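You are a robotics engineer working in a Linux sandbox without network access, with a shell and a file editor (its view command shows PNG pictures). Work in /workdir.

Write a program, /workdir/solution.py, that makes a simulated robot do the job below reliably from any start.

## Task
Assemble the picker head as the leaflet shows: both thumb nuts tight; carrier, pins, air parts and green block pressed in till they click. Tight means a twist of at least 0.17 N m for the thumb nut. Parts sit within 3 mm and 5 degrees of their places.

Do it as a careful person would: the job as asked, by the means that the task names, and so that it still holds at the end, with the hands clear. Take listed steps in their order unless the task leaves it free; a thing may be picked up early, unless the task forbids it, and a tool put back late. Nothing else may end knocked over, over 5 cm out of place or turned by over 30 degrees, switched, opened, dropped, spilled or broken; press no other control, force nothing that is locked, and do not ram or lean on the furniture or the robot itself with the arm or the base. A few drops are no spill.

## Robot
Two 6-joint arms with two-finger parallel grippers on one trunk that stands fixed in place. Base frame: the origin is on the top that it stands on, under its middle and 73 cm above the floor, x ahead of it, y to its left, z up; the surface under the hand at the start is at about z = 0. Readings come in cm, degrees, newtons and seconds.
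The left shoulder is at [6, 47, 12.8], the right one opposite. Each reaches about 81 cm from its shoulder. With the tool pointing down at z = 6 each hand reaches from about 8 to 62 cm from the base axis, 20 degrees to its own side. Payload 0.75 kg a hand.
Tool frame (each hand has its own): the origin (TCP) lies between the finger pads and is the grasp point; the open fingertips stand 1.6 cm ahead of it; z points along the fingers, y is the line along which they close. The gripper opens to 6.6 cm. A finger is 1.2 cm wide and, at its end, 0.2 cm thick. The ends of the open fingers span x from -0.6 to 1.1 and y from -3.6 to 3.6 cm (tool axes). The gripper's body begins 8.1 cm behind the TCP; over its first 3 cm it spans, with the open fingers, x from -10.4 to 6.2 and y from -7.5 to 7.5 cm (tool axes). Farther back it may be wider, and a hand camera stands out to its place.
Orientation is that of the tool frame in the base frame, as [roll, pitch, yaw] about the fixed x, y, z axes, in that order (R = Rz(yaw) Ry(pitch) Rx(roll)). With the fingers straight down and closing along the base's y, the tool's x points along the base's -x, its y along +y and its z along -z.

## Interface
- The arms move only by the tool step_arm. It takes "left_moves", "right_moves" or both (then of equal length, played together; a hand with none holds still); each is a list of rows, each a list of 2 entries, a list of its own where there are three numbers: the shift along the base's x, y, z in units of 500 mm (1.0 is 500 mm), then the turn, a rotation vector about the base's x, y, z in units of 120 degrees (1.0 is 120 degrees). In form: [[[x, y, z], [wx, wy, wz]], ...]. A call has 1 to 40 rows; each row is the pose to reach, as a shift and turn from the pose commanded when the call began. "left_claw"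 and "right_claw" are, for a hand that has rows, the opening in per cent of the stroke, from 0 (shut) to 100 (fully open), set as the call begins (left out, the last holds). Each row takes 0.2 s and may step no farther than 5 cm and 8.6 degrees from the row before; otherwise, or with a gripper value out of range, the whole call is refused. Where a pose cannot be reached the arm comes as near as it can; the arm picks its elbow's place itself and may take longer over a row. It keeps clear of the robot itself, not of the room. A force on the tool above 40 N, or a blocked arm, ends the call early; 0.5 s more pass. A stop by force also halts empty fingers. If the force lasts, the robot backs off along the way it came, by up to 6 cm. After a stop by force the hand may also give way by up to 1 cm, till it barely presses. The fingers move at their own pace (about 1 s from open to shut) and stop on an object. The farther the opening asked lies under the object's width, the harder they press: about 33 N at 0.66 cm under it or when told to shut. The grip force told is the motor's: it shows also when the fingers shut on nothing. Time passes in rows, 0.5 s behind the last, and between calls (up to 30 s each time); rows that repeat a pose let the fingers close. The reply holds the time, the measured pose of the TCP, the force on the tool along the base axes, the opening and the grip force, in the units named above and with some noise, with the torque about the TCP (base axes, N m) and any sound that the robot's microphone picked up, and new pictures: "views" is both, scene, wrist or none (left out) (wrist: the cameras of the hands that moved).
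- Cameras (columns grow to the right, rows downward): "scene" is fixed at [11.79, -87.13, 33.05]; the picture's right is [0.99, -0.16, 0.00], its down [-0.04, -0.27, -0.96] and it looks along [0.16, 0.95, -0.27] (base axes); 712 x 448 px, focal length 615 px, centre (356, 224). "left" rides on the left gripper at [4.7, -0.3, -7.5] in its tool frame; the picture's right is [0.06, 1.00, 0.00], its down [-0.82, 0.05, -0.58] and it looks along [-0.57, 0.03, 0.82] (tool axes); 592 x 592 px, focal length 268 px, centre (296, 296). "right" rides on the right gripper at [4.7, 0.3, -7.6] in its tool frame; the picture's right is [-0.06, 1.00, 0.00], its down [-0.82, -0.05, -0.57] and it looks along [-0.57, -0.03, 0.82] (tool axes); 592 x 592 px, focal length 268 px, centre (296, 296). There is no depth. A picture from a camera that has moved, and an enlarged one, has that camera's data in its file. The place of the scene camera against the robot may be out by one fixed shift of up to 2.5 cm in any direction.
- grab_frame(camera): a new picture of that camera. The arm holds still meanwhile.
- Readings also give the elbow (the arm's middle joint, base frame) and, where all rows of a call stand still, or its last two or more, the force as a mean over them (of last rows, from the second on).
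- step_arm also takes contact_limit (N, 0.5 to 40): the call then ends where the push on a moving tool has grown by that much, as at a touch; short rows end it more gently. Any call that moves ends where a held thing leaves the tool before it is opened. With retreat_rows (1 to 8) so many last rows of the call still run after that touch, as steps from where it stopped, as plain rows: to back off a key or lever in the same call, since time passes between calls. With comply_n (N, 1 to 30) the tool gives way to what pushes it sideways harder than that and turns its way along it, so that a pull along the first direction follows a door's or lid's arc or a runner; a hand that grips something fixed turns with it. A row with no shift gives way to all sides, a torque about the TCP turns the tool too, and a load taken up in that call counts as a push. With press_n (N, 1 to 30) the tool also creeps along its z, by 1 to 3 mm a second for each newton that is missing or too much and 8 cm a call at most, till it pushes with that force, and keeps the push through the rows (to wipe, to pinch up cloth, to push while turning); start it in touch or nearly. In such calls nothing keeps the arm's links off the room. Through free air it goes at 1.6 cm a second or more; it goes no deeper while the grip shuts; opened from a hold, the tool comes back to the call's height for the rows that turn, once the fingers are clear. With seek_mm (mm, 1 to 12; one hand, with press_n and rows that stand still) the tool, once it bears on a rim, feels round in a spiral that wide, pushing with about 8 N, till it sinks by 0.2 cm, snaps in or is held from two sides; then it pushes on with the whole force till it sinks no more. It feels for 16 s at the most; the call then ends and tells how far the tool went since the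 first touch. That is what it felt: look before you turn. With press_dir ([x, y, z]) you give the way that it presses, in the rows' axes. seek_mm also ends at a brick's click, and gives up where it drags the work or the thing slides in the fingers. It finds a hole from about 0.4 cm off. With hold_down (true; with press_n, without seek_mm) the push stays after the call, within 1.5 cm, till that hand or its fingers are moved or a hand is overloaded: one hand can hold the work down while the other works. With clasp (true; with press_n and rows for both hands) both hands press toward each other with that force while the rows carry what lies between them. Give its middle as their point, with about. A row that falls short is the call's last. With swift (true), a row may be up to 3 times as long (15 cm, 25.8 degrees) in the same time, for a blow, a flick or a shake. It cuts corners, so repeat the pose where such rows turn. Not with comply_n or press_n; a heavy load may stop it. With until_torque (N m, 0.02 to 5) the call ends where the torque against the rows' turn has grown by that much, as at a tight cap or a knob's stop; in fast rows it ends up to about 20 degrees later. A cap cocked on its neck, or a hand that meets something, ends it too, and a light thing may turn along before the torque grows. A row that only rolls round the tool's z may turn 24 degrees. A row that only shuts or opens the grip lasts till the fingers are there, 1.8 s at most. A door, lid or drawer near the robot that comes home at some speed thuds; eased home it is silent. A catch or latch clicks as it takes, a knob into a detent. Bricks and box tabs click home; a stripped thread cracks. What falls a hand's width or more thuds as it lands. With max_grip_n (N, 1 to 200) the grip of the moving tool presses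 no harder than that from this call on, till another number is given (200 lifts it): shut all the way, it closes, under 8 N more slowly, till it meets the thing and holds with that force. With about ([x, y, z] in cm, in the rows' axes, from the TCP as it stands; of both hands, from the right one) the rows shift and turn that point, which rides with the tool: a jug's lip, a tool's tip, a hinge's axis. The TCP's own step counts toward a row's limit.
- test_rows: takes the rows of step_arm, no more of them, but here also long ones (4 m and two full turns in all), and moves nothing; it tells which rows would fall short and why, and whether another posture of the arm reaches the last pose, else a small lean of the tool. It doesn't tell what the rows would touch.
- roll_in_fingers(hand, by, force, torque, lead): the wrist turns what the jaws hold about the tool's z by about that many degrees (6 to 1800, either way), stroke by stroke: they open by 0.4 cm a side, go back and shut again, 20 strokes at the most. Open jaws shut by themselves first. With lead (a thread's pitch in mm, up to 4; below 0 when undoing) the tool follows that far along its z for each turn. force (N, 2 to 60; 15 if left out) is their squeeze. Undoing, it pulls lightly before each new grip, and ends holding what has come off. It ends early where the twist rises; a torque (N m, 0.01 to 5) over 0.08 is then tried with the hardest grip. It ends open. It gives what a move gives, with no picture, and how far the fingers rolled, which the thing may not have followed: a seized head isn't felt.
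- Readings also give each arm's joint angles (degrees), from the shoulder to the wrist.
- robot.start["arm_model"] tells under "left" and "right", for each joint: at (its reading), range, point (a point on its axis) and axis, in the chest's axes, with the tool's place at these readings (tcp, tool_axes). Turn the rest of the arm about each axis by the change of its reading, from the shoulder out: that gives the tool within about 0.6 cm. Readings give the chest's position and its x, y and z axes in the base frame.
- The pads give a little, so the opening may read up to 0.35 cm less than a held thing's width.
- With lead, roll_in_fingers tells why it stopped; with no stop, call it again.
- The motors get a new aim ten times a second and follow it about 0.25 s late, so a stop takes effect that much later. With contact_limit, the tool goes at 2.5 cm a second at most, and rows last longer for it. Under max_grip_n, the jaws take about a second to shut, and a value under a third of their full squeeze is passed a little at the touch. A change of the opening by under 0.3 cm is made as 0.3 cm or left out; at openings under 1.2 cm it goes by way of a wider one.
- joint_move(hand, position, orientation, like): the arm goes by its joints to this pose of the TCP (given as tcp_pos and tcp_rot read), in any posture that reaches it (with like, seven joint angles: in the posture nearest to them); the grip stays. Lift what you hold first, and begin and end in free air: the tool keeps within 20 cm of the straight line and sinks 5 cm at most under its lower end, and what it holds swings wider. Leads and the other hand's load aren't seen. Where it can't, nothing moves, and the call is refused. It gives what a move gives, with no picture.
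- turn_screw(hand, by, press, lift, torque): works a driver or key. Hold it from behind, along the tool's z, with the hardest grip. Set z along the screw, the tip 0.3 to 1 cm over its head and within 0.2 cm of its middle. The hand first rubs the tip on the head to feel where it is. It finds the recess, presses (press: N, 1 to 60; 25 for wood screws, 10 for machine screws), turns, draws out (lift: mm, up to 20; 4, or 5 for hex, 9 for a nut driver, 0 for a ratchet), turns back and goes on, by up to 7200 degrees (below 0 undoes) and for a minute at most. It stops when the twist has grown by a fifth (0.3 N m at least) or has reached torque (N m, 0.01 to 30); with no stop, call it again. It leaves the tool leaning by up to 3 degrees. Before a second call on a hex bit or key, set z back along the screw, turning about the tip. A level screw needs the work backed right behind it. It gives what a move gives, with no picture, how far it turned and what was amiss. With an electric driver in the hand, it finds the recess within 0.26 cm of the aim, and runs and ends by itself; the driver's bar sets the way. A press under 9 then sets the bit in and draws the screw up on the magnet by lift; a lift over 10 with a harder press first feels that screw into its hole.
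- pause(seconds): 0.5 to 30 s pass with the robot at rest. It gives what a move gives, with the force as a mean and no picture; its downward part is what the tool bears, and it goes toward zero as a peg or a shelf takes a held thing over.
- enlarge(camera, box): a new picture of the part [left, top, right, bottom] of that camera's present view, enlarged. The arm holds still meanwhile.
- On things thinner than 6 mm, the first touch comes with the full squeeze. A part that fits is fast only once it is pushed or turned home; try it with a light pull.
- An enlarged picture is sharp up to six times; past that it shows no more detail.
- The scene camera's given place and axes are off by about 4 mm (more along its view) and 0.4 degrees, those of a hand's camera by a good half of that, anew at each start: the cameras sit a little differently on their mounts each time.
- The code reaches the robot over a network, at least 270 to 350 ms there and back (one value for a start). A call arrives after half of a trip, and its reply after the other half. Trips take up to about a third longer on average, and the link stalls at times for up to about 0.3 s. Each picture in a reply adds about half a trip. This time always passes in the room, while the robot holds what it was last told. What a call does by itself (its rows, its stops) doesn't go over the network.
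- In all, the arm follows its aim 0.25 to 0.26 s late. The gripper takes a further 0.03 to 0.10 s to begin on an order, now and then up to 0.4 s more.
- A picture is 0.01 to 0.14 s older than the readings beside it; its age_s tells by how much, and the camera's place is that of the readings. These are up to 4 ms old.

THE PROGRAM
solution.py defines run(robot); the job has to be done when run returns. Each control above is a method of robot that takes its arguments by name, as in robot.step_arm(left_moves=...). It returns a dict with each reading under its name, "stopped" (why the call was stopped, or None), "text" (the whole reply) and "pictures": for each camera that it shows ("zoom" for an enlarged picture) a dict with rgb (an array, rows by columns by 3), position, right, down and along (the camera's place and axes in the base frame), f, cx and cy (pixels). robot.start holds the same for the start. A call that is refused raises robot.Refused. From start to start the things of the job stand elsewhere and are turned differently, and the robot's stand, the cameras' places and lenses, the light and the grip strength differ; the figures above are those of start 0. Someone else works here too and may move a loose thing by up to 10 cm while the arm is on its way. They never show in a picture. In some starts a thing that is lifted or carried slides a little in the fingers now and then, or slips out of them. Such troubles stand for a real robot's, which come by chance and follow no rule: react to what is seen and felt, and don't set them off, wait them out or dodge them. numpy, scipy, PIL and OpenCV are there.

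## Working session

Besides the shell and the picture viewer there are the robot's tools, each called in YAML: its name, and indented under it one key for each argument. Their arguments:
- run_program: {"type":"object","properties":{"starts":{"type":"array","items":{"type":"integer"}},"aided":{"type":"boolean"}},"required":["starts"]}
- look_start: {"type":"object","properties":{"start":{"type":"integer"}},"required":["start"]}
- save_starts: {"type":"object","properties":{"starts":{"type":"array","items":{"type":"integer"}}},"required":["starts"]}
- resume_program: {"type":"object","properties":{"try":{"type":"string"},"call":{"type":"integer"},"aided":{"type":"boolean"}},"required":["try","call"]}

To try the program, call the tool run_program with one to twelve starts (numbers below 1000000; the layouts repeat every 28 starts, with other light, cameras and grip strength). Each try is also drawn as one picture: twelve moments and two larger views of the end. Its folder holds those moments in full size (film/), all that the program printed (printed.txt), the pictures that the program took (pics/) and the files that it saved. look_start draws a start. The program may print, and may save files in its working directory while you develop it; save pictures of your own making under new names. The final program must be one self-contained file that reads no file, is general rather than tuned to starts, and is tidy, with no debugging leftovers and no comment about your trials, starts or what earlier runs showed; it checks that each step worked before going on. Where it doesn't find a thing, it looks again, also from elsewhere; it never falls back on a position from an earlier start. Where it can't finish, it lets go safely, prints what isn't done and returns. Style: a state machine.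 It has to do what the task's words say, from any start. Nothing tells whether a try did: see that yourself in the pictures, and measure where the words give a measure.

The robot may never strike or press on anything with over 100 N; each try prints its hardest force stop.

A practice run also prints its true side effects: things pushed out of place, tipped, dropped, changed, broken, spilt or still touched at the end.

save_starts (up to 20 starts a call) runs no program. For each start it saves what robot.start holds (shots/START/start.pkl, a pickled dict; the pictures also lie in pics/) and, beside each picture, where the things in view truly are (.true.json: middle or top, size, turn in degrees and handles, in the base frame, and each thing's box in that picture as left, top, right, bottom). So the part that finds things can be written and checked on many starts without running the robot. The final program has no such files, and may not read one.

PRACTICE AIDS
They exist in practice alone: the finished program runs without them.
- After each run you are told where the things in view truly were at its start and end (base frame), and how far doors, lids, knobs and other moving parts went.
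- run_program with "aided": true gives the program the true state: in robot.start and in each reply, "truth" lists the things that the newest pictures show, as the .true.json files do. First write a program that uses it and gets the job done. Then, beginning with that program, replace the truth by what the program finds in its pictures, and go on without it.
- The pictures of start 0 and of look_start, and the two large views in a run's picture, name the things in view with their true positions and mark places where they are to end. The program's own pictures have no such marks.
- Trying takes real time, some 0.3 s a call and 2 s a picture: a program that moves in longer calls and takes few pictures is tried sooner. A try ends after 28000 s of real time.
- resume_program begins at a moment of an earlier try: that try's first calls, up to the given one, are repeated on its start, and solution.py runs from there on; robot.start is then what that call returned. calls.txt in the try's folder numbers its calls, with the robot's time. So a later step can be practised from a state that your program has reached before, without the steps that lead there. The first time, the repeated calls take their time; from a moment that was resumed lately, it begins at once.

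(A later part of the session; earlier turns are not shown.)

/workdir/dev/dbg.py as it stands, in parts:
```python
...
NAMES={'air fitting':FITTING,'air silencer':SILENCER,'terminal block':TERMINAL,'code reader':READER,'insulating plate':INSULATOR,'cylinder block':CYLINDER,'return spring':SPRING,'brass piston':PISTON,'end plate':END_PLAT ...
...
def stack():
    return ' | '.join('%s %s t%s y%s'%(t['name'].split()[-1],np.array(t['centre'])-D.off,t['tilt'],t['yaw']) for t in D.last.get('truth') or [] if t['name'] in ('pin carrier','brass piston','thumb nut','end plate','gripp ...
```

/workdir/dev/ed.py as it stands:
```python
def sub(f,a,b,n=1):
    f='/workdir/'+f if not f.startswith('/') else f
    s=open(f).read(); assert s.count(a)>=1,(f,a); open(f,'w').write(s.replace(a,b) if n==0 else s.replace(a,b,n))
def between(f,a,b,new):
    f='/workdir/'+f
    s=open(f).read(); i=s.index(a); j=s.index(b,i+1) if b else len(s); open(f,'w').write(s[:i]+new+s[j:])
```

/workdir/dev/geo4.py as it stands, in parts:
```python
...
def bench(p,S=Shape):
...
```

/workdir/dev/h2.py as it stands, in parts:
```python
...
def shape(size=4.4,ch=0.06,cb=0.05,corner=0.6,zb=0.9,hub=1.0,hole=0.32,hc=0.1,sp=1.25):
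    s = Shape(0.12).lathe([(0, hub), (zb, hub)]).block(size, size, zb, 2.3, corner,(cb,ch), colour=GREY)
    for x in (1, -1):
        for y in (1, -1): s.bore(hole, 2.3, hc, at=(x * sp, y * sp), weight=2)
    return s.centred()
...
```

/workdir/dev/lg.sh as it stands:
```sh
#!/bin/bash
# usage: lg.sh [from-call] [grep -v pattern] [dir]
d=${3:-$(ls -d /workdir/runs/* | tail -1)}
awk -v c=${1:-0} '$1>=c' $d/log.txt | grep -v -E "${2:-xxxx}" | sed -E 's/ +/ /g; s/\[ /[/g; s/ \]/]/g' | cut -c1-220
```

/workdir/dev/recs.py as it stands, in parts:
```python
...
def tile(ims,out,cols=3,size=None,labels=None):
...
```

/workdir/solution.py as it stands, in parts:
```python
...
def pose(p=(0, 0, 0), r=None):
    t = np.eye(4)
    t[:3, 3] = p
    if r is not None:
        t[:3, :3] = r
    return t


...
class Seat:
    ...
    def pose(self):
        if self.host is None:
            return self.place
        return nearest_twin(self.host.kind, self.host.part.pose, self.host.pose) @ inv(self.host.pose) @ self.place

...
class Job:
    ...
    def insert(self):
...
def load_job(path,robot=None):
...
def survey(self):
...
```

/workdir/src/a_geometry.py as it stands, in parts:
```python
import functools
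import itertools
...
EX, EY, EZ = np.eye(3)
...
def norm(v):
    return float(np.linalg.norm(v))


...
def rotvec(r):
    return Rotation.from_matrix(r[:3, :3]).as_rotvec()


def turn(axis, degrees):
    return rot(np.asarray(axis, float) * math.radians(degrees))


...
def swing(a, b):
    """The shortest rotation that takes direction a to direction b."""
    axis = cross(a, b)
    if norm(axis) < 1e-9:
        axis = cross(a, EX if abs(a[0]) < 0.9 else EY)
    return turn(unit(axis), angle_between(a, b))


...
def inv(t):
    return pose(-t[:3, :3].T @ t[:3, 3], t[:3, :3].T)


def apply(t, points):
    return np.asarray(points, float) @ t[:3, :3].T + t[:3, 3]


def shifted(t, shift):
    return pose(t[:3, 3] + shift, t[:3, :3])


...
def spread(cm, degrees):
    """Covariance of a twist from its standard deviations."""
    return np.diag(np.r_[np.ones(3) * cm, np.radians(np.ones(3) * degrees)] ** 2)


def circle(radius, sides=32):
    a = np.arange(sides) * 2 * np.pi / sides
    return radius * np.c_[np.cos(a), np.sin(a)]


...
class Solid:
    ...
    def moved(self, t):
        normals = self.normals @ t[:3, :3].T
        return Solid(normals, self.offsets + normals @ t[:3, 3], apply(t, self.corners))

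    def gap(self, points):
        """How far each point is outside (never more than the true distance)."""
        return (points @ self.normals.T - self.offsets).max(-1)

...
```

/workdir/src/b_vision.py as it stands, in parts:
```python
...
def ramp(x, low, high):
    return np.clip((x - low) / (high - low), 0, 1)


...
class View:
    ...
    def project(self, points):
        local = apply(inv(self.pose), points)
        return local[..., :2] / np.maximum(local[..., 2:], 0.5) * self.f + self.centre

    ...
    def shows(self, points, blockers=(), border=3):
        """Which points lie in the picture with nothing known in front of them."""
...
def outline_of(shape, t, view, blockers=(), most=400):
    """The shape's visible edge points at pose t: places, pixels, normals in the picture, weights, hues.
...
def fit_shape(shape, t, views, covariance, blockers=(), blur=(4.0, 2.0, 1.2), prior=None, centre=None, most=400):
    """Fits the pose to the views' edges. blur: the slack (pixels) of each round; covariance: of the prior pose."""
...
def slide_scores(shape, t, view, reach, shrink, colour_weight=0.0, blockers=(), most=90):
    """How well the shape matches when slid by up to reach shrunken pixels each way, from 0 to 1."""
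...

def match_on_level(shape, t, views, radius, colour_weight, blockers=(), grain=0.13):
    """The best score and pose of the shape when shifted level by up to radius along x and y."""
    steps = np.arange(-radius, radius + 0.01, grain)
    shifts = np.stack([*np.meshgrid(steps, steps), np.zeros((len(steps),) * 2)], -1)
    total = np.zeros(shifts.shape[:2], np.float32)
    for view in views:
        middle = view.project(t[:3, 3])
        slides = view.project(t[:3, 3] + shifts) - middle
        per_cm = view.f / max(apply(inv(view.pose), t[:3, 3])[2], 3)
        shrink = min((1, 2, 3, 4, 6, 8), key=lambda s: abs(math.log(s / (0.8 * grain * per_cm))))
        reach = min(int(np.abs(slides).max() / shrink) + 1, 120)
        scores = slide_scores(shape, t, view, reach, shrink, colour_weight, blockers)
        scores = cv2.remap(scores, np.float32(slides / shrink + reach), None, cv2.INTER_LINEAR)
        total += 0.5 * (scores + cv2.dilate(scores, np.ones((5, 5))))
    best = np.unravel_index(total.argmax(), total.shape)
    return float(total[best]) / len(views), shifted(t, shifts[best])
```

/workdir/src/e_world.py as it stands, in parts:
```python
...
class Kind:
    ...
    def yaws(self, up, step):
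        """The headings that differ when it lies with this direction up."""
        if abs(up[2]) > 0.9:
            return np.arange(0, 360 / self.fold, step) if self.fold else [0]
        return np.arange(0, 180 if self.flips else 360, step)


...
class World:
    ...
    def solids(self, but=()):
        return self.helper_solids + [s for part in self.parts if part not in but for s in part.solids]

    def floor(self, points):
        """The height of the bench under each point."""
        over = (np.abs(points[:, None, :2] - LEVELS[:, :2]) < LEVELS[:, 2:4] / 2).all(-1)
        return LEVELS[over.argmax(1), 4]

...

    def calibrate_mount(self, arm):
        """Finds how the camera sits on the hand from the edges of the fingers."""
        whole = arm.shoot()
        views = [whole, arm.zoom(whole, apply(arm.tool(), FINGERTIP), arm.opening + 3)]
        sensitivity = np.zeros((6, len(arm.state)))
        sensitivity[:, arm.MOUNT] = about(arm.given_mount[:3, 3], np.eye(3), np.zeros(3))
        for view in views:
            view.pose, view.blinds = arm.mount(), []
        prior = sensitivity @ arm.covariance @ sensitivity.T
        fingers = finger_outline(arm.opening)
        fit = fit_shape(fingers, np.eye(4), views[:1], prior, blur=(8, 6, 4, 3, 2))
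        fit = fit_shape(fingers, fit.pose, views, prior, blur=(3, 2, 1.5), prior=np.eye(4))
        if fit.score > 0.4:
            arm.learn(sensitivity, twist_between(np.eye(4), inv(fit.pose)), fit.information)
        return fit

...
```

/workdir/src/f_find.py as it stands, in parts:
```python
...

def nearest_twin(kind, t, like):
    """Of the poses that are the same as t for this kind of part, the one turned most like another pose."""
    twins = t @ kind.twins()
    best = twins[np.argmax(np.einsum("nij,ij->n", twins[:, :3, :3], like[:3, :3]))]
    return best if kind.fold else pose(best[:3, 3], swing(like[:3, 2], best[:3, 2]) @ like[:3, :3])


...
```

run_program:
  starts: [3]
  aided: true

```text
start 3: the program ran to its end; ended at 95 s after 49 calls; force stops 0; side effects: none; picture: runs/040_start3/film.png
truly, at the start (base frame, cm): insulating plate middle [37.8, 30.5, 2.0], turned -90.0 degrees; cylinder block middle [12.8, 28.7, 2.8], turned -7.0 degrees; return spring middle [17.5, 21.6, 1.9], turned 89.0 degrees; brass piston middle [9.0, 16.6, 1.0], turned 94.0 degrees; end plate middle [29.4, 30.5, 2.0], turned -90.0 degrees; code reader middle [26.0, -7.6, 3.4], turned 62.0 degrees; thumb nut middle [23.3, 22.0, 1.6], turned -34.0 degrees; thumb nut middle [21.1, -11.8, 1.6], turned 149.0 degrees; pin carrier middle [43.6, -2.1, 1.5], turned -76.0 degrees; gripper pin middle [38.5, -8.0, 3.6], turned -90.0 degrees; gripper pin middle [38.5, -11.0, 3.6], turned -90.0 degrees; gripper pin middle [38.5, -14.0, 3.6], turned -90.0 degrees; gripper pin middle [38.5, -17.0, 3.6], turned -90.0 degrees; air fitting middle [33.2, -22.9, 1.0], turned -140.0 degrees; air silencer middle [22.2, -23.0, 0.9], turned 1.0 degrees; terminal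 block middle [19.0, -17.4, 1.6], turned -163.0 degrees
truly, at the end (base frame, cm): insulating plate middle [37.8, 30.5, 2.0], turned -90.0 degrees; cylinder block middle [12.8, 28.7, 2.8], turned -7.0 degrees; return spring middle [17.5, 21.6, 1.9], turned 89.0 degrees; brass piston middle [9.0, 16.6, 1.0], turned 94.0 degrees; end plate middle [29.4, 30.5, 2.0], turned -90.0 degrees; code reader middle [26.0, -7.6, 3.4], turned 62.0 degrees; thumb nut middle [23.3, 22.0, 1.6], turned -34.0 degrees; thumb nut middle [21.1, -11.8, 1.6], turned 149.0 degrees; pin carrier middle [43.6, -2.1, 1.5], turned -76.0 degrees; gripper pin middle [38.5, -8.0, 3.6], turned -90.0 degrees; gripper pin middle [38.5, -11.0, 3.6], turned -90.0 degrees; gripper pin middle [38.5, -14.0, 3.6], turned -90.0 degrees; gripper pin middle [38.5, -17.0, 3.6], turned -90.0 degrees; air fitting middle [33.2, -22.9, 1.0], turned -140.0 degrees; air silencer middle [22.2, -23.0, 0.9], turned 1.0 degrees; terminal block middle [19.0, -17.4, 1.6], turned -163.0 degrees
```

```bash
cd /workdir; dev/lg.sh 0 | head -40; cat dev/recs.py; python - <<'E'
exec(open('/workdir/solution.py').read())
import sys; sys.path.insert(0,'dev')
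from recs import tile
job,(views,t0,tr)=load_job('/workdir/runs/040_start3/survey.pkl')
tile([np.uint8(255*(v.rgb/255.)**0.7) for p,h,v in views],'pics/a.png',4,450)
for p,h,v in views: print(p,h,v.pose[:3,3],v.pose[:3,2])
print(t0[0])
E
```

```text
 0 0s START 
 3 6s find_bench True [-31.69 -9.04 0.] -1.0310408501664226 0.662451544
 3 6s CALIBRATE 
 5 12s grip 2.00 -> 2.03 0.1
 8 12s localise 0.84 n 337 corr [-0.69 0.66 -0.21 -1.29 -0.86 0.16]
 10 19s grip 6.60 -> 6.57 0.1
 13 19s localise 0.79 n 475 corr [0.15 -0.16 0.05 -0.02 0.07 -0.21]
 16 31s grip 2.00 -> 2.03 0.0
 19 31s localise 0.84 n 348 corr [-0.83 0.87 -0.03 2.7 -1.14 0.26]
 21 40s grip 6.60 -> 6.59 0.1
 24 40s localise 0.86 n 454 corr [-0.05 0.18 -0.04 0.23 -0.36 0.07]
 24 40s SURVEY 
 26 46s localise 0.79 n 310 corr [-0.02 0.05 -0.11 0.01 -0.04 -0.05]
 28 50s localise 0.80 n 236 corr [-0.03 -0.02 0. -0.02 0.02 -0.06]
 30 53s localise 0.83 n 522 corr [0.01 0.04 -0.03 0.08 0.01 0.03]
 32 58s localise 0.84 n 292 corr [-0.02 0.03 -0.03 0.11 0.09 -0.]
 34 61s localise 0.87 n 447 corr [0.02 0.01 0.01 0.07 -0.08 -0.03]
 36 65s localise 0.89 n 272 corr [0.03 0.02 -0.03 0.08 -0.02 0.01]
 39 77s localise 0.86 n 374 corr [0.01 -0.01 -0.08 -0.11 -0.07 0.]
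 41 80s localise 0.85 n 466 corr [-0.02 0.01 0. -0.03 0.04 0.06]
 43 84s localise 0.81 n 471 corr [0.05 0.05 0. 0.01 0.1 -0.01]
 45 88s localise 0.83 n 543 corr [-0.04 -0.01 -0.03 -0.02 0.1 0.03]
 47 91s localise 0.84 n 482 corr [-0.03 0.06 -0. -0. -0.09 0.03]
 49 94s localise 0.88 n 293 corr [0.08 0. -0.04 0.08 0.03 -0.03]
import pickle,glob,cv2,numpy as np,sys
def load(f):
    d=pickle.load(open(f,'rb')); d['rgb']=cv2.imdecode(d['png'],1)[...,::-1].copy(); d['file']=f; return d
def recs(run): return [load(f) for f in sorted(glob.glob(f'{run}/rec/*.pkl'))]
def tile(ims,out,cols=3,size=None,labels=None):
    if size: ims=[cv2.resize(i,(int(i.shape[1]*size/i.shape[0]),size),interpolation=cv2.INTER_AREA) for i in ims]
    h=max(i.shape[0] for i in ims);w=max(i.shape[1] for i in ims)
    W=np.zeros((h*((len(ims)+cols-1)//cols),w*cols,3),np.uint8)
    for k,i in enumerate(ims):
        i=i.copy()
        if labels: cv2.putText(i,str(labels[k]),(3,14),0,0.45,(255,0,255),1,cv2.LINE_AA)
        W[h*(k//cols):h*(k//cols)+i.shape[0],w*(k%cols):w*(k%cols)+i.shape[1]]=i
    cv2.imwrite(out,W[...,::-1])
[-22.  24.   1.] left [-17.58  22.76  24.39] [ 0.25 -0.03 -0.97]
[-8. 24.  1.] left [-15.56  25.84  23.6 ] [ 0.69 -0.15 -0.71]
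[ 6. 24.  1.] left [-1.72 26.03 23.82] [ 0.69 -0.15 -0.71]
[6. 8. 1.] left [ 1.81 14.94 23.94] [ 0.39 -0.59 -0.71]
[-8.  8.  1.] left [-7.83 15.65 23.49] [ 0.03 -0.7  -0.71]
[-22.   8.   1.] left [-17.9   14.68  23.51] [-0.33 -0.62 -0.71]
[-22. -10.   1.] right [-17.43 -10.25  25.06] [ 0.27 -0.03 -0.96]
[ -8. -10.   1.] right [ -4.29 -12.29  24.84] [ 0.21 -0.17 -0.96]
[  6. -10.   1.] right [  8.12 -13.97  25.04] [ 0.11 -0.24 -0.97]
[  6. -28.   1.] right [ -0.66 -24.    23.45] [ 0.59 -0.39 -0.71]
[ -8. -28.   1.] right [-14.57 -23.83  23.51] [ 0.59 -0.39 -0.7 ]
[-22. -28.   1.] right [-25.48 -26.84  24.46] [ 0.55 -0.19 -0.82]
{'name': 'insulating plate', 'centre': [37.8, 30.5, 2.0], 'size': [11.6, 5.2, 0.8], 'yaw': -90.0, 'tilt': 0, 'foot_top_z': [1.6, 2.4]}
```

View /workdir/pics/a.png

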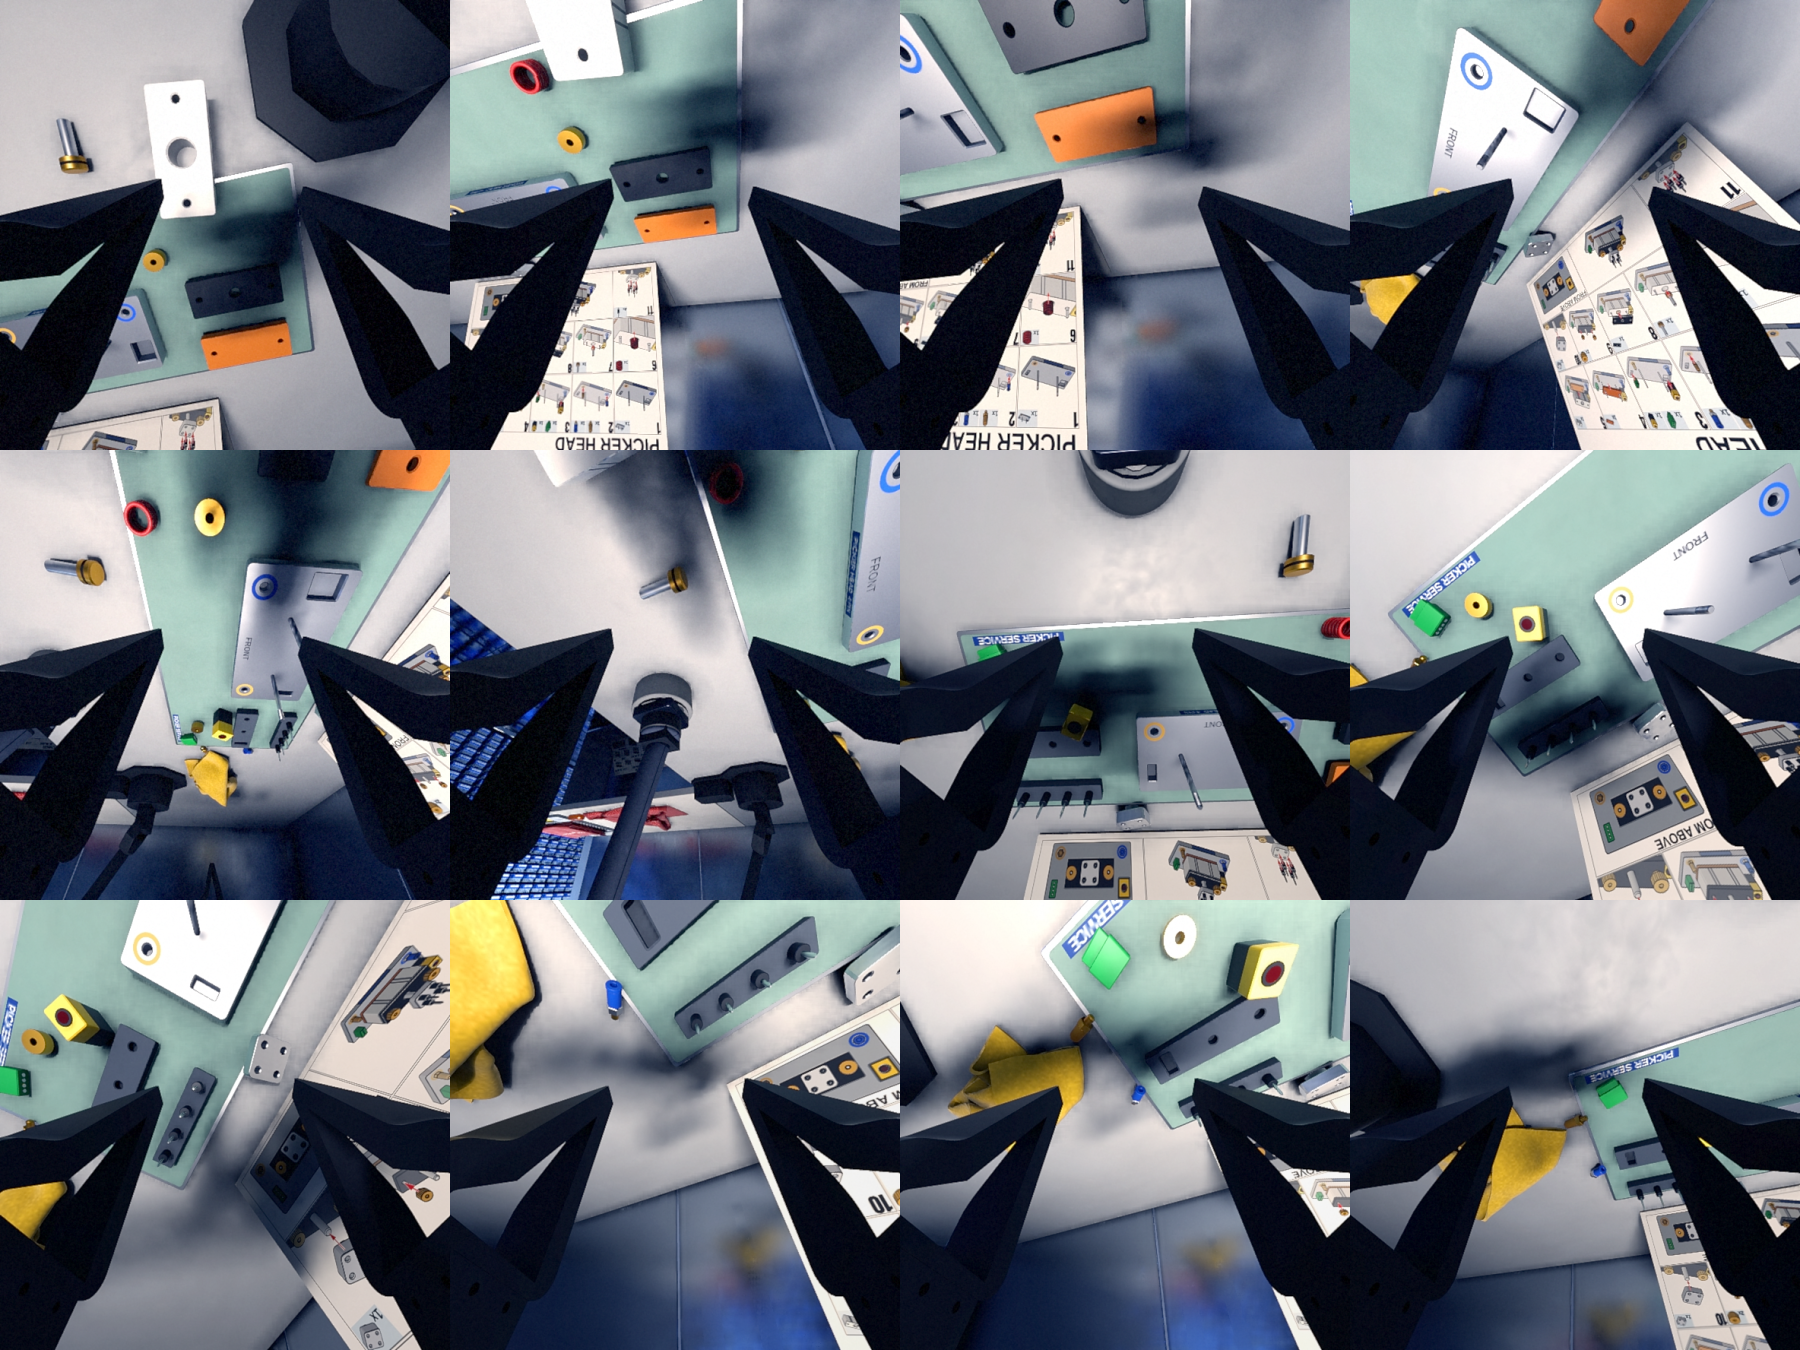

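run_program:
  starts: [0,4,5,7,8,9,13,14]
  aided: true

```text
start 0: the program ran to its end; ended at 95 s after 49 calls; force stops 0; side effects: none; picture: runs/041_start0/film.png
truly, at the start (base frame, cm): insulating plate middle [42.8, 20.5, 2.0], turned -90.0 degrees; cylinder block middle [26.0, 20.5, 3.1], turned -90.0 degrees; return spring middle [19.1, 12.5, 1.4], turned 94.0 degrees; brass piston middle [13.1, 16.5, 2.7], turned 37.0 degrees; end plate middle [34.4, 20.5, 2.0], turned -90.0 degrees; code reader middle [50.4, -23.1, 1.2], turned -169.0 degrees; thumb nut middle [15.9, 0.5, 0.8], turned 173.0 degrees; thumb nut middle [43.2, -14.2, 1.6], turned -136.0 degrees; pin carrier middle [19.4, -23.5, 1.5], turned -24.0 degrees; gripper pin middle [43.5, -18.0, 3.6], turned -90.0 degrees; gripper pin middle [43.5, -21.0, 3.6], turned -90.0 degrees; gripper pin middle [43.5, -24.0, 3.6], turned -90.0 degrees; gripper pin middle [43.5, -27.0, 3.6], turned -90.0 degrees; air fitting middle [30.7, -28.9, 1.5], turned -115.0 degrees; air silencer middle [26.3, -34.6, 0.7], turned -118.0 degrees; terminal block middle [31.8, -22.2, 1.6], turned 1.0 degrees
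truly, at the end (base frame, cm): insulating plate middle [42.8, 20.5, 2.0], turned -90.0 degrees; cylinder block middle [26.0, 20.5, 3.1], turned -90.0 degrees; return spring middle [19.1, 12.5, 1.4], turned 94.0 degrees; brass piston middle [13.1, 16.5, 2.7], turned 37.0 degrees; end plate middle [34.4, 20.5, 2.0], turned -90.0 degrees; code reader middle [50.4, -23.1, 1.2], turned -169.0 degrees; thumb nut middle [15.9, 0.5, 0.8], turned 173.0 degrees; thumb nut middle [43.2, -14.2, 1.6], turned -136.0 degrees; pin carrier middle [19.4, -23.5, 1.5], turned -24.0 degrees; gripper pin middle [43.5, -18.0, 3.6], turned -90.0 degrees; gripper pin middle [43.5, -21.0, 3.6], turned -90.0 degrees; gripper pin middle [43.5, -24.0, 3.6], turned -90.0 degrees; gripper pin middle [43.5, -27.0, 3.6], turned -90.0 degrees; air fitting middle [30.7, -28.9, 1.5], turned -115.0 degrees; air silencer middle [26.3, -34.6, 0.7], turned -118.0 degrees; terminal block middle [31.8, -22.2, 1.6], turned 1.0 degrees

start 4: the program ran to its end; ended at 99 s after 49 calls; force stops 0; side effects: none; picture: runs/041_start4/film.png
truly, at the start (base frame, cm): insulating plate middle [42.8, 25.5, 2.0], turned -90.0 degrees; cylinder block middle [18.8, 26.1, 2.9], turned 29.0 degrees; return spring middle [26.9, 17.9, 1.9], turned 39.0 degrees; brass piston middle [22.1, 0.1, 3.5], turned 32.0 degrees; end plate middle [34.4, 25.5, 2.0], turned -90.0 degrees; code reader middle [50.8, -23.1, 1.5], turned -106.0 degrees; thumb nut middle [15.1, 1.7, 0.8], turned -169.0 degrees; thumb nut middle [40.0, -17.2, 1.6], turned -120.0 degrees; pin carrier middle [19.6, -19.1, 1.5], turned 86.0 degrees; gripper pin middle [43.5, -13.0, 3.6], turned -90.0 degrees; gripper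 pin middle [43.5, -16.0, 3.6], turned -90.0 degrees; gripper pin middle [43.5, -19.0, 3.6], turned -90.0 degrees; gripper pin middle [43.5, -22.0, 3.6], turned -90.0 degrees; air fitting middle [47.4, -27.9, 0.7], turned 113.0 degrees; air silencer middle [18.0, -13.3, 0.7], turned 6.0 degrees; terminal block middle [28.3, -12.0, 1.6], turned -165.0 degrees
truly, at the end (base frame, cm): insulating plate middle [42.8, 25.5, 2.0], turned -90.0 degrees; cylinder block middle [18.8, 26.1, 2.9], turned 29.0 degrees; return spring middle [26.9, 17.9, 1.9], turned 39.0 degrees; brass piston middle [22.1, 0.1, 3.5], turned 32.0 degrees; end plate middle [34.4, 25.5, 2.0], turned -90.0 degrees; code reader middle [50.8, -23.1, 1.5], turned -106.0 degrees; thumb nut middle [15.1, 1.7, 0.8], turned -169.0 degrees; thumb nut middle [40.0, -17.2, 1.6], turned -120.0 degrees; pin carrier middle [19.6, -19.1, 1.5], turned 86.0 degrees; gripper pin middle [43.5, -13.0, 3.6], turned -90.0 degrees; gripper pin middle [43.5, -16.0, 3.6], turned -90.0 degrees; gripper pin middle [43.5, -19.0, 3.6], turned -90.0 degrees; gripper pin middle [43.5, -22.0, 3.6], turned -90.0 degrees; air fitting middle [47.4, -27.9, 0.7], turned 113.0 degrees; air silencer middle [18.0, -13.3, 0.7], turned 6.0 degrees; terminal block middle [28.3, -12.0, 1.6], turned -165.0 degrees

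start 5: the program ran to its end; ended at 98 s after 49 calls; force stops 0; side effects: none; picture: runs/041_start5/film.png
truly, at the start (base frame, cm): insulating plate middle [42.8, 20.5, 2.0], turned -90.0 degrees; cylinder block middle [26.0, 20.5, 3.1], turned -90.0 degrees; return spring middle [18.1, 14.1, 1.1], turned -88.0 degrees; brass piston middle [13.0, 1.9, 2.7], turned -64.0 degrees; end plate middle [34.4, 20.5, 2.0], turned -90.0 degrees; code reader middle [24.5, -9.0, 3.4], turned 63.0 degrees; thumb nut middle [18.0, -2.7, 0.8], turned 123.0 degrees; thumb nut middle [19.6, -15.6, 1.1], turned 134.0 degrees; pin carrier middle [29.1, -20.7, 2.0], turned -54.0 degrees; gripper pin middle [43.5, -18.0, 3.6], turned -90.0 degrees; gripper pin middle [43.5, -21.0, 3.6], turned -90.0 degrees; gripper pin middle [43.5, -24.0, 3.6], turned -90.0 degrees; gripper pin middle [43.5, -27.0, 3.6], turned -90.0 degrees; air fitting middle [32.9, -13.7, 1.5], turned -18.0 degrees; air silencer middle [35.0, -33.3, 0.8], turned 142.0 degrees; terminal block middle [38.8, -30.2, 1.6], turned 10.0 degrees
truly, at the end (base frame, cm): insulating plate middle [42.8, 20.5, 2.0], turned -90.0 degrees; cylinder block middle [26.0, 20.5, 3.1], turned -90.0 degrees; return spring middle [18.1, 14.1, 1.1], turned -88.0 degrees; brass piston middle [13.0, 1.9, 2.7], turned -64.0 degrees; end plate middle [34.4, 20.5, 2.0], turned -90.0 degrees; code reader middle [24.5, -9.0, 3.4], turned 63.0 degrees; thumb nut middle [18.0, -2.7, 0.8], turned 123.0 degrees; thumb nut middle [19.6, -15.6, 1.1], turned 134.0 degrees; pin carrier middle [29.1, -20.7, 2.0], turned -54.0 degrees; gripper pin middle [43.5, -18.0, 3.6], turned -90.0 degrees; gripper pin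 middle [43.5, -21.0, 3.6], turned -90.0 degrees; gripper pin middle [43.5, -24.0, 3.6], turned -90.0 degrees; gripper pin middle [43.5, -27.0, 3.6], turned -90.0 degrees; air fitting middle [32.9, -13.7, 1.5], turned -18.0 degrees; air silencer middle [35.0, -33.3, 0.8], turned 142.0 degrees; terminal block middle [38.8, -30.2, 1.6], turned 10.0 degrees

start 7: the program ran to its end; ended at 103 s after 49 calls; force stops 0; side effects: none; picture: runs/041_start7/film.png
truly, at the start (base frame, cm): insulating plate middle [37.8, 25.5, 2.0], turned -90.0 degrees; cylinder block middle [14.7, 20.1, 3.0], turned 10.0 degrees; return spring middle [3.6, 21.9, 1.1], turned 2.0 degrees; brass piston middle [22.1, 12.4, 3.5], turned -23.0 degrees; end plate middle [29.4, 25.5, 2.0], turned -90.0 degrees; code reader middle [44.6, -2.1, 1.6], turned -158.0 degrees; thumb nut middle [8.0, 1.3, 0.8], turned 148.0 degrees; thumb nut middle [18.1, -18.8, 1.6], turned -1.0 degrees; pin carrier middle [14.2, -7.0, 1.2], turned -81.0 degrees; gripper pin middle [38.5, -13.0, 3.6], turned -90.0 degrees; gripper pin middle [38.5, -16.0, 3.6], turned -90.0 degrees; gripper pin middle [38.5, -19.0, 3.6], turned -90.0 degrees; gripper pin middle [38.5, -22.0, 3.6], turned -90.0 degrees; air fitting middle [24.4, -20.4, 1.5], turned -180.0 degrees; air silencer middle [24.5, -5.2, 1.5], turned 117.0 degrees; terminal block middle [26.7, -12.5, 1.6], turned 99.0 degrees
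truly, at the end (base frame, cm): insulating plate middle [37.8, 25.5, 2.0], turned -90.0 degrees; cylinder block middle [14.7, 20.1, 3.0], turned 10.0 degrees; return spring middle [3.6, 21.9, 1.1], turned 2.0 degrees; brass piston middle [22.1, 12.4, 3.5], turned -23.0 degrees; end plate middle [29.4, 25.5, 2.0], turned -90.0 degrees; code reader middle [44.6, -2.1, 1.6], turned -158.0 degrees; thumb nut middle [8.0, 1.3, 0.8], turned 148.0 degrees; thumb nut middle [18.1, -18.8, 1.6], turned -1.0 degrees; pin carrier middle [14.2, -7.0, 1.2], turned -81.0 degrees; gripper pin middle [38.5, -13.0, 3.6], turned -90.0 degrees; gripper pin middle [38.5, -16.0, 3.6], turned -90.0 degrees; gripper pin middle [38.5, -19.0, 3.6], turned -90.0 degrees; gripper pin middle [38.5, -22.0, 3.6], turned -90.0 degrees; air fitting middle [24.4, -20.4, 1.5], turned -180.0 degrees; air silencer middle [24.5, -5.2, 1.5], turned 117.0 degrees; terminal block middle [26.7, -12.5, 1.6], turned 99.0 degrees

start 8: the program ran to its end; ended at 94 s after 49 calls; force stops 0; side effects: none; picture: runs/041_start8/film.png
truly, at the start (base frame, cm): insulating plate middle [37.8, 30.5, 2.0], turned -90.0 degrees; cylinder block middle [21.0, 30.5, 3.1], turned -90.0 degrees; return spring middle [13.4, 12.2, 1.1], turned 93.0 degrees; brass piston middle [9.0, 27.1, 1.0], turned 90.0 degrees; end plate middle [29.4, 30.5, 2.0], turned -90.0 degrees; code reader middle [34.8, -9.3, 3.4], turned -59.0 degrees; thumb nut middle [17.1, 3.9, 1.6], turned -161.0 degrees; thumb nut middle [25.7, -17.1, 1.6], turned -9.0 degrees; pin carrier middle [14.6, -10.8, 1.5], turned 98.0 degrees; gripper pin middle [38.5, -8.0, 3.6], turned -90.0 degrees; gripper pin middle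 [38.5, -11.0, 3.6], turned -90.0 degrees; gripper pin middle [38.5, -14.0, 3.6], turned -90.0 degrees; gripper pin middle [38.5, -17.0, 3.6], turned -90.0 degrees; air fitting middle [24.7, -6.9, 1.5], turned 28.0 degrees; air silencer middle [30.7, -24.1, 0.7], turned 77.0 degrees; terminal block middle [43.5, -20.7, 1.2], turned 29.0 degrees
truly, at the end (base frame, cm): insulating plate middle [37.8, 30.5, 2.0], turned -90.0 degrees; cylinder block middle [21.0, 30.5, 3.1], turned -90.0 degrees; return spring middle [13.4, 12.2, 1.1], turned 93.0 degrees; brass piston middle [9.0, 27.1, 1.0], turned 90.0 degrees; end plate middle [29.4, 30.5, 2.0], turned -90.0 degrees; code reader middle [34.8, -9.3, 3.4], turned -59.0 degrees; thumb nut middle [17.1, 3.9, 1.6], turned -161.0 degrees; thumb nut middle [25.7, -17.1, 1.6], turned -9.0 degrees; pin carrier middle [14.6, -10.8, 1.5], turned 98.0 degrees; gripper pin middle [38.5, -8.0, 3.6], turned -90.0 degrees; gripper pin middle [38.5, -11.0, 3.6], turned -90.0 degrees; gripper pin middle [38.5, -14.0, 3.6], turned -90.0 degrees; gripper pin middle [38.5, -17.0, 3.6], turned -90.0 degrees; air fitting middle [24.7, -6.9, 1.5], turned 28.0 degrees; air silencer middle [30.7, -24.1, 0.7], turned 77.0 degrees; terminal block middle [43.5, -20.7, 1.2], turned 29.0 degrees

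start 9: the program ran to its end; ended at 108 s after 50 calls; force stops 0; side effects: none; picture: runs/041_start9/film.png
truly, at the start (base frame, cm): insulating plate middle [37.8, 30.5, 2.0], turned -90.0 degrees; cylinder block middle [17.2, 29.2, 3.1], turned -153.0 degrees; return spring middle [10.4, 10.5, 1.1], turned 65.0 degrees; brass piston middle [23.3, 16.8, 3.5], turned -19.0 degrees; end plate middle [29.4, 30.5, 2.0], turned -90.0 degrees; code reader middle [36.8, -21.0, 3.4], turned -27.0 degrees; thumb nut middle [11.1, 18.3, 0.8], turned -68.0 degrees; thumb nut middle [17.4, 2.0, 1.6], turned -7.0 degrees; pin carrier middle [21.5, -7.0, 2.0], turned -90.0 degrees; gripper pin middle [38.5, -8.0, 3.6], turned -90.0 degrees; gripper pin middle [38.5, -11.0, 3.6], turned -90.0 degrees; gripper pin middle [38.5, -14.0, 3.6], turned -90.0 degrees; gripper pin middle [38.5, -17.0, 3.6], turned -90.0 degrees; air fitting middle [26.1, -16.4, 1.5], turned -30.0 degrees; air silencer middle [42.3, -17.0, 1.4], turned 93.0 degrees; terminal block middle [20.3, -13.9, 1.6], turned -48.0 degrees
truly, at the end (base frame, cm): insulating plate middle [37.8, 30.5, 2.0], turned -90.0 degrees; cylinder block middle [17.2, 29.2, 3.1], turned -153.0 degrees; return spring middle [10.4, 10.5, 1.1], turned 65.0 degrees; brass piston middle [23.3, 16.8, 3.5], turned -19.0 degrees; end plate middle [29.4, 30.5, 2.0], turned -90.0 degrees; code reader middle [36.8, -21.0, 3.4], turned -27.0 degrees; thumb nut middle [11.1, 18.3, 0.8], turned -68.0 degrees; thumb nut middle [17.4, 2.0, 1.6], turned -7.0 degrees; pin carrier middle [21.5, -7.0, 2.0], turned -90.0 degrees; gripper pin middle [38.5, -8.0, 3.6], turned -90.0 degrees; gripper pin middle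 [38.5, -11.0, 3.6], turned -90.0 degrees; gripper pin middle [38.5, -14.0, 3.6], turned -90.0 degrees; gripper pin middle [38.5, -17.0, 3.6], turned -90.0 degrees; air fitting middle [26.1, -16.4, 1.5], turned -30.0 degrees; air silencer middle [42.3, -17.0, 1.4], turned 93.0 degrees; terminal block middle [20.3, -13.9, 1.6], turned -48.0 degrees

start 13: the program ran to its end; ended at 100 s after 50 calls; force stops 0; side effects: none; picture: runs/041_start13/film.png
truly, at the start (base frame, cm): insulating plate middle [47.8, 15.5, 2.0], turned -90.0 degrees; cylinder block middle [24.7, -12.5, 2.9], turned 94.0 degrees; return spring middle [33.3, 5.8, 1.9], turned -5.0 degrees; brass piston middle [19.0, 7.7, 1.0], turned -83.0 degrees; end plate middle [39.4, 15.5, 2.0], turned -90.0 degrees; code reader middle [26.9, -32.2, 3.4], turned 167.0 degrees; thumb nut middle [17.0, -0.1, 0.8], turned -42.0 degrees; thumb nut middle [36.7, -35.9, 1.6], turned 30.0 degrees; pin carrier middle [29.2, -24.6, 2.0], turned -44.0 degrees; gripper pin middle [48.5, -23.0, 3.6], turned -90.0 degrees; gripper pin middle [48.5, -26.0, 3.6], turned -90.0 degrees; gripper pin middle [48.5, -29.0, 3.6], turned -90.0 degrees; gripper pin middle [48.5, -32.0, 3.6], turned -90.0 degrees; air fitting middle [45.3, -20.9, 1.5], turned 9.0 degrees; air silencer middle [49.7, -34.9, 1.5], turned -110.0 degrees; terminal block middle [35.8, -27.2, 1.6], turned 139.0 degrees
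truly, at the end (base frame, cm): insulating plate middle [47.8, 15.5, 2.0], turned -90.0 degrees; cylinder block middle [24.7, -12.5, 2.9], turned 94.0 degrees; return spring middle [33.3, 5.8, 1.9], turned -5.0 degrees; brass piston middle [19.0, 7.7, 1.0], turned -83.0 degrees; end plate middle [39.4, 15.5, 2.0], turned -90.0 degrees; code reader middle [26.9, -32.2, 3.4], turned 167.0 degrees; thumb nut middle [17.0, -0.1, 0.8], turned -42.0 degrees; thumb nut middle [36.7, -35.9, 1.6], turned 30.0 degrees; pin carrier middle [29.2, -24.6, 2.0], turned -44.0 degrees; gripper pin middle [48.5, -23.0, 3.6], turned -90.0 degrees; gripper pin middle [48.5, -26.0, 3.6], turned -90.0 degrees; gripper pin middle [48.5, -29.0, 3.6], turned -90.0 degrees; gripper pin middle [48.5, -32.0, 3.6], turned -90.0 degrees; air fitting middle [45.3, -20.9, 1.5], turned 9.0 degrees; air silencer middle [49.7, -34.9, 1.5], turned -110.0 degrees; terminal block middle [35.8, -27.2, 1.6], turned 139.0 degrees

start 14: the program ran to its end; ended at 93 s after 49 calls; force stops 0; side effects: none; picture: runs/041_start14/film.png
truly, at the start (base frame, cm): insulating plate middle [37.8, 30.5, 2.0], turned -90.0 degrees; cylinder block middle [13.5, 29.1, 2.8], turned 59.0 degrees; return spring middle [23.1, 14.1, 1.9], turned -95.0 degrees; brass piston middle [21.4, 4.4, 3.5], turned -55.0 degrees; end plate middle [29.4, 30.5, 2.0], turned -90.0 degrees; code reader middle [23.7, -20.7, 3.4], turned -128.0 degrees; thumb nut middle [16.2, 6.7, 1.6], turned 23.0 degrees; thumb nut middle [14.6, -11.1, 0.9], turned 56.0 degrees; pin carrier middle [14.4, -4.8, 1.2], turned -16.0 degrees; gripper pin middle [38.5, -8.0, 3.6], turned -90.0 degrees; gripper pin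 middle [38.5, -11.0, 3.6], turned -90.0 degrees; gripper pin middle [38.5, -14.0, 3.6], turned -90.0 degrees; gripper pin middle [38.5, -17.0, 3.6], turned -90.0 degrees; air fitting middle [39.2, -3.9, 1.5], turned -115.0 degrees; air silencer middle [13.2, -18.5, 0.7], turned -29.0 degrees; terminal block middle [21.8, -3.2, 1.6], turned -139.0 degrees
truly, at the end (base frame, cm): insulating plate middle [37.8, 30.5, 2.0], turned -90.0 degrees; cylinder block middle [13.5, 29.1, 2.8], turned 59.0 degrees; return spring middle [23.1, 14.1, 1.9], turned -95.0 degrees; brass piston middle [21.4, 4.4, 3.5], turned -55.0 degrees; end plate middle [29.4, 30.5, 2.0], turned -90.0 degrees; code reader middle [23.7, -20.7, 3.4], turned -128.0 degrees; thumb nut middle [16.2, 6.7, 1.6], turned 23.0 degrees; thumb nut middle [14.6, -11.1, 0.9], turned 56.0 degrees; pin carrier middle [14.4, -4.8, 1.2], turned -16.0 degrees; gripper pin middle [38.5, -8.0, 3.6], turned -90.0 degrees; gripper pin middle [38.5, -11.0, 3.6], turned -90.0 degrees; gripper pin middle [38.5, -14.0, 3.6], turned -90.0 degrees; gripper pin middle [38.5, -17.0, 3.6], turned -90.0 degrees; air fitting middle [39.2, -3.9, 1.5], turned -115.0 degrees; air silencer middle [13.2, -18.5, 0.7], turned -29.0 degrees; terminal block middle [21.8, -3.2, 1.6], turned -139.0 degrees
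```

```bash
cd /workdir; python - <<'E'
import sys; sys.path.insert(0,'dev')
from ed import *
between('src/b_vision.py','def match_on_level(',None,'''def shift_scores(shape, t, view, shifts, colour_weight, blockers, grain):
    """How well the shape matches under each of a grid of shifts that are grain cm apart."""
    slides = view.project(t[:3, 3] + shifts) - view.project(t[:3, 3])
    per_cm = view.f / max(apply(inv(view.pose), t[:3, 3])[2], 3)
    shrink = min((1, 2, 3, 4, 6, 8), key=lambda s: abs(math.log(s / (0.8 * grain * per_cm))))
    reach = min(int(np.abs(slides).max() / shrink) + 1, 120)
    scores = slide_scores(shape, t, view, reach, shrink, colour_weight, blockers)
    scores = cv2.remap(scores, np.float32(slides / shrink + reach), None, cv2.INTER_LINEAR)
    return 0.5 * (scores + cv2.dilate(scores, np.ones((5, 5) if grain < 0.2 else (3, 3))))


def level_grid(radius, grain):
    steps = np.arange(-radius, radius + 0.01, grain)
    return np.stack([*np.meshgrid(steps, steps), np.zeros((len(steps),) * 2)], -1)


def match_on_level(shape, t, views, radius, colour_weight, blockers=(), grain=0.13):
    """The best score and pose of the shape when shifted level by up to radius along x and y."""
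    shifts = level_grid(radius, grain)
    total = sum(shift_scores(shape, t, view, shifts, colour_weight, blockers, grain) for view in views)
    best = np.unravel_index(total.argmax(), total.shape)
    return float(total[best]) / len(views), shifted(t, shifts[best])
''')
sub('src/a_geometry.py','import functools','import copy\nimport functools')
sub('src/f_find.py','def nearest_twin(','''def worth(view, points, blockers):
    """How much a view tells of what lies at each point, from 0 to 1."""
    sight = view.pose[:3, 3] - points
    distance = np.linalg.norm(sight, axis=1)
    return view.shows(points, blockers, 8) * np.minimum(25 / distance, 1) ** 2 * ramp(sight[:, 2] / distance, 0.4, 0.65)


def bench_tiles(world, views, but=()):
    """The free bench in square tiles: their cells, and for each view a cell that it shows and its worth at each."""
    furniture = list(world.furniture.values())
    blockers = world.bench.solids + furniture[:4] + world.solids(but)
    tiles = []
    for middle in itertools.product(range(-32, 17, 8), range(-36, 37, 8), [0]):
        cells = level_grid(4, 0.25) + middle
        cells[..., 2] = world.floor(cells.reshape(-1, 3)).reshape(cells.shape[:2])
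        points = cells.reshape(-1, 3) + EZ
        free = np.all([solid.gap(points) > 0 for solid in blockers], 0)
        seen = []
        for view in views:
            worths = cv2.blur(worth(view, points, blockers).reshape(cells.shape[:2]), (5, 5)) ** 2
            worths *= free.reshape(worths.shape)
            if worths.mean() > 0.03:
                bare = copy.copy(view)
                bare.blinds = []
                seen.append((bare, np.tensordot(worths, cells) / worths.sum(), worths))
        if seen:
            tiles.append((cells, sorted(seen, key=lambda s: -s[2].sum())[:4]))
    return tiles


def sightings(kind, tiles, count):
    """The scores and poses of the best matches of a kind of part on the bench, each in another place."""
    turns = [turn(EZ, yaw) @ swing(up, EZ) for up in kind.ups for yaw in kind.yaws(up, min(30, 75 / kind.radius))]
    found = []
    for cells, seen in tiles:
        for axes in turns:
            height = -EZ * (kind.corners @ axes[2]).min()
            scores = sum(worths * shift_scores(kind.shape, pose(anchor + height, axes), view, cells - anchor, 0.3, (), 0.25)
                         for view, anchor, worths in seen)
            scores = (scores + 0.1) / (sum(worths for _, _, worths in seen) + 0.4)
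            best = np.unravel_index(scores.argmax(), scores.shape)
            found.append((float(scores[best]), pose(cells[best] + height, axes)))
    chosen = []
    for score, t in sorted(found, key=lambda f: -f[0]):
        if len(chosen) < count and all(norm((t - other)[:2, 3]) > max(0.8 * kind.radius, 1.8) for _, other in chosen):
            chosen.append((score, t))
    return chosen


def nearest_twin(''')
sub('src/e_world.py','    def calibrate_mount(','''    def find_leaflet(self, views):
        """Replaces the room that is left for the leaflet by its true place."""
        matches = [match_on_level(self.leaflet, pose((15, y, 0), turn(EZ, yaw)), views, 4, 0, self.solids(), 0.25)
                   for y in (-8, 0, 8) for yaw in range(-8, 9, 2)]
        fits = [fit_shape(self.leaflet, t, views, spread((0.5, 0.5, 0.03), (0.3, 1, 2)), blur=(5, 3, 2, 1.5))
                for _, t in sorted(matches, key=lambda m: -m[0])[:4]]
        best = max(fits, key=lambda f: f.score)
        if best.score > 0.45:
            self.furniture["leaflet"] = self.leaflet.solids[0].moved(best.pose)
        return best

    def calibrate_mount(''')
E
python dev/build.py dev/dbg.py; cat > dev/s1.py <<'E'
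exec(open('/workdir/solution.py').read())
import sys,glob; sys.path.insert(0,'dev')
from recs import tile
def load(k):
    job,(views,t0,tr)=load_job(glob.glob(f'/workdir/runs/04[01]_start{k}/survey.pkl')[0])
    allt={}
    pin=[t for t in t0 if 'gripper pin' in t['name']][0]; off=np.array(pin['centre'])*(1,1,0)-(6,-17,0)
    return job,[v for p,h,v in views],[(NAMES[t['name']],np.array(t['centre'])-off,t['tilt']) for t in t0 if t['name'] in NAMES]
E
cat > dev/s2.py <<'E'
exec(open('/workdir/dev/s1.py').read())
ims=[]
for k in (0,3,4,5,7,8,9,13,14):
    job,views,tr=load(k); w=job.world; t=time.process_time()
    f=w.find_leaflet(views); print(k,'%.2f'%f.score,f.pose[:3,3],np.degrees(rotvec(f.pose)),time.process_time()-t)
    v=views[8]; im=np.uint8(255*(v.rgb/255.)**0.7)
    for u,vv in outline_of(w.leaflet,f.pose,v)[1]: cv2.circle(im,(int(u),int(vv)),2,(255,0,255),-1)
    ims.append(im[200:])
tile(ims,'pics/a.png',3,300)
E
python dev/s2.py
```

```text
2196 lines
0 0.92 [15.2  -6.81  0.01] [0.04 0.27 2.88] 0.7683012990000001
3 0.93 [15.85 -5.76  0.01] [0.19 0.11 0.21] 0.9950489999999999
4 0.72 [14.6   4.39 -0.  ] [ 0.9   0.96 -3.39] 0.6810232840000001
5 0.95 [15.47  1.64  0.  ] [-0.04  0.46 -2.23] 0.7431926550000001
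7 0.75 [15.18  1.14  0.02] [ 0.4  -0.83 -1.73] 0.7032313590000001
8 0.84 [13.95 -2.27  0.01] [ 0.03  0.51 -0.77] 0.9172217920000003
9 0.96 [14.41  6.58  0.  ] [0.01 0.17 1.58] 1.082039001
13 0.97 [14.14  0.08 -0.  ] [-0.15  0.5  -1.61] 0.5247183240000002
14 0.52 [15.15 -7.71  0.  ] [ 0.11 -0.21  2.02] 0.7916944400000006
```

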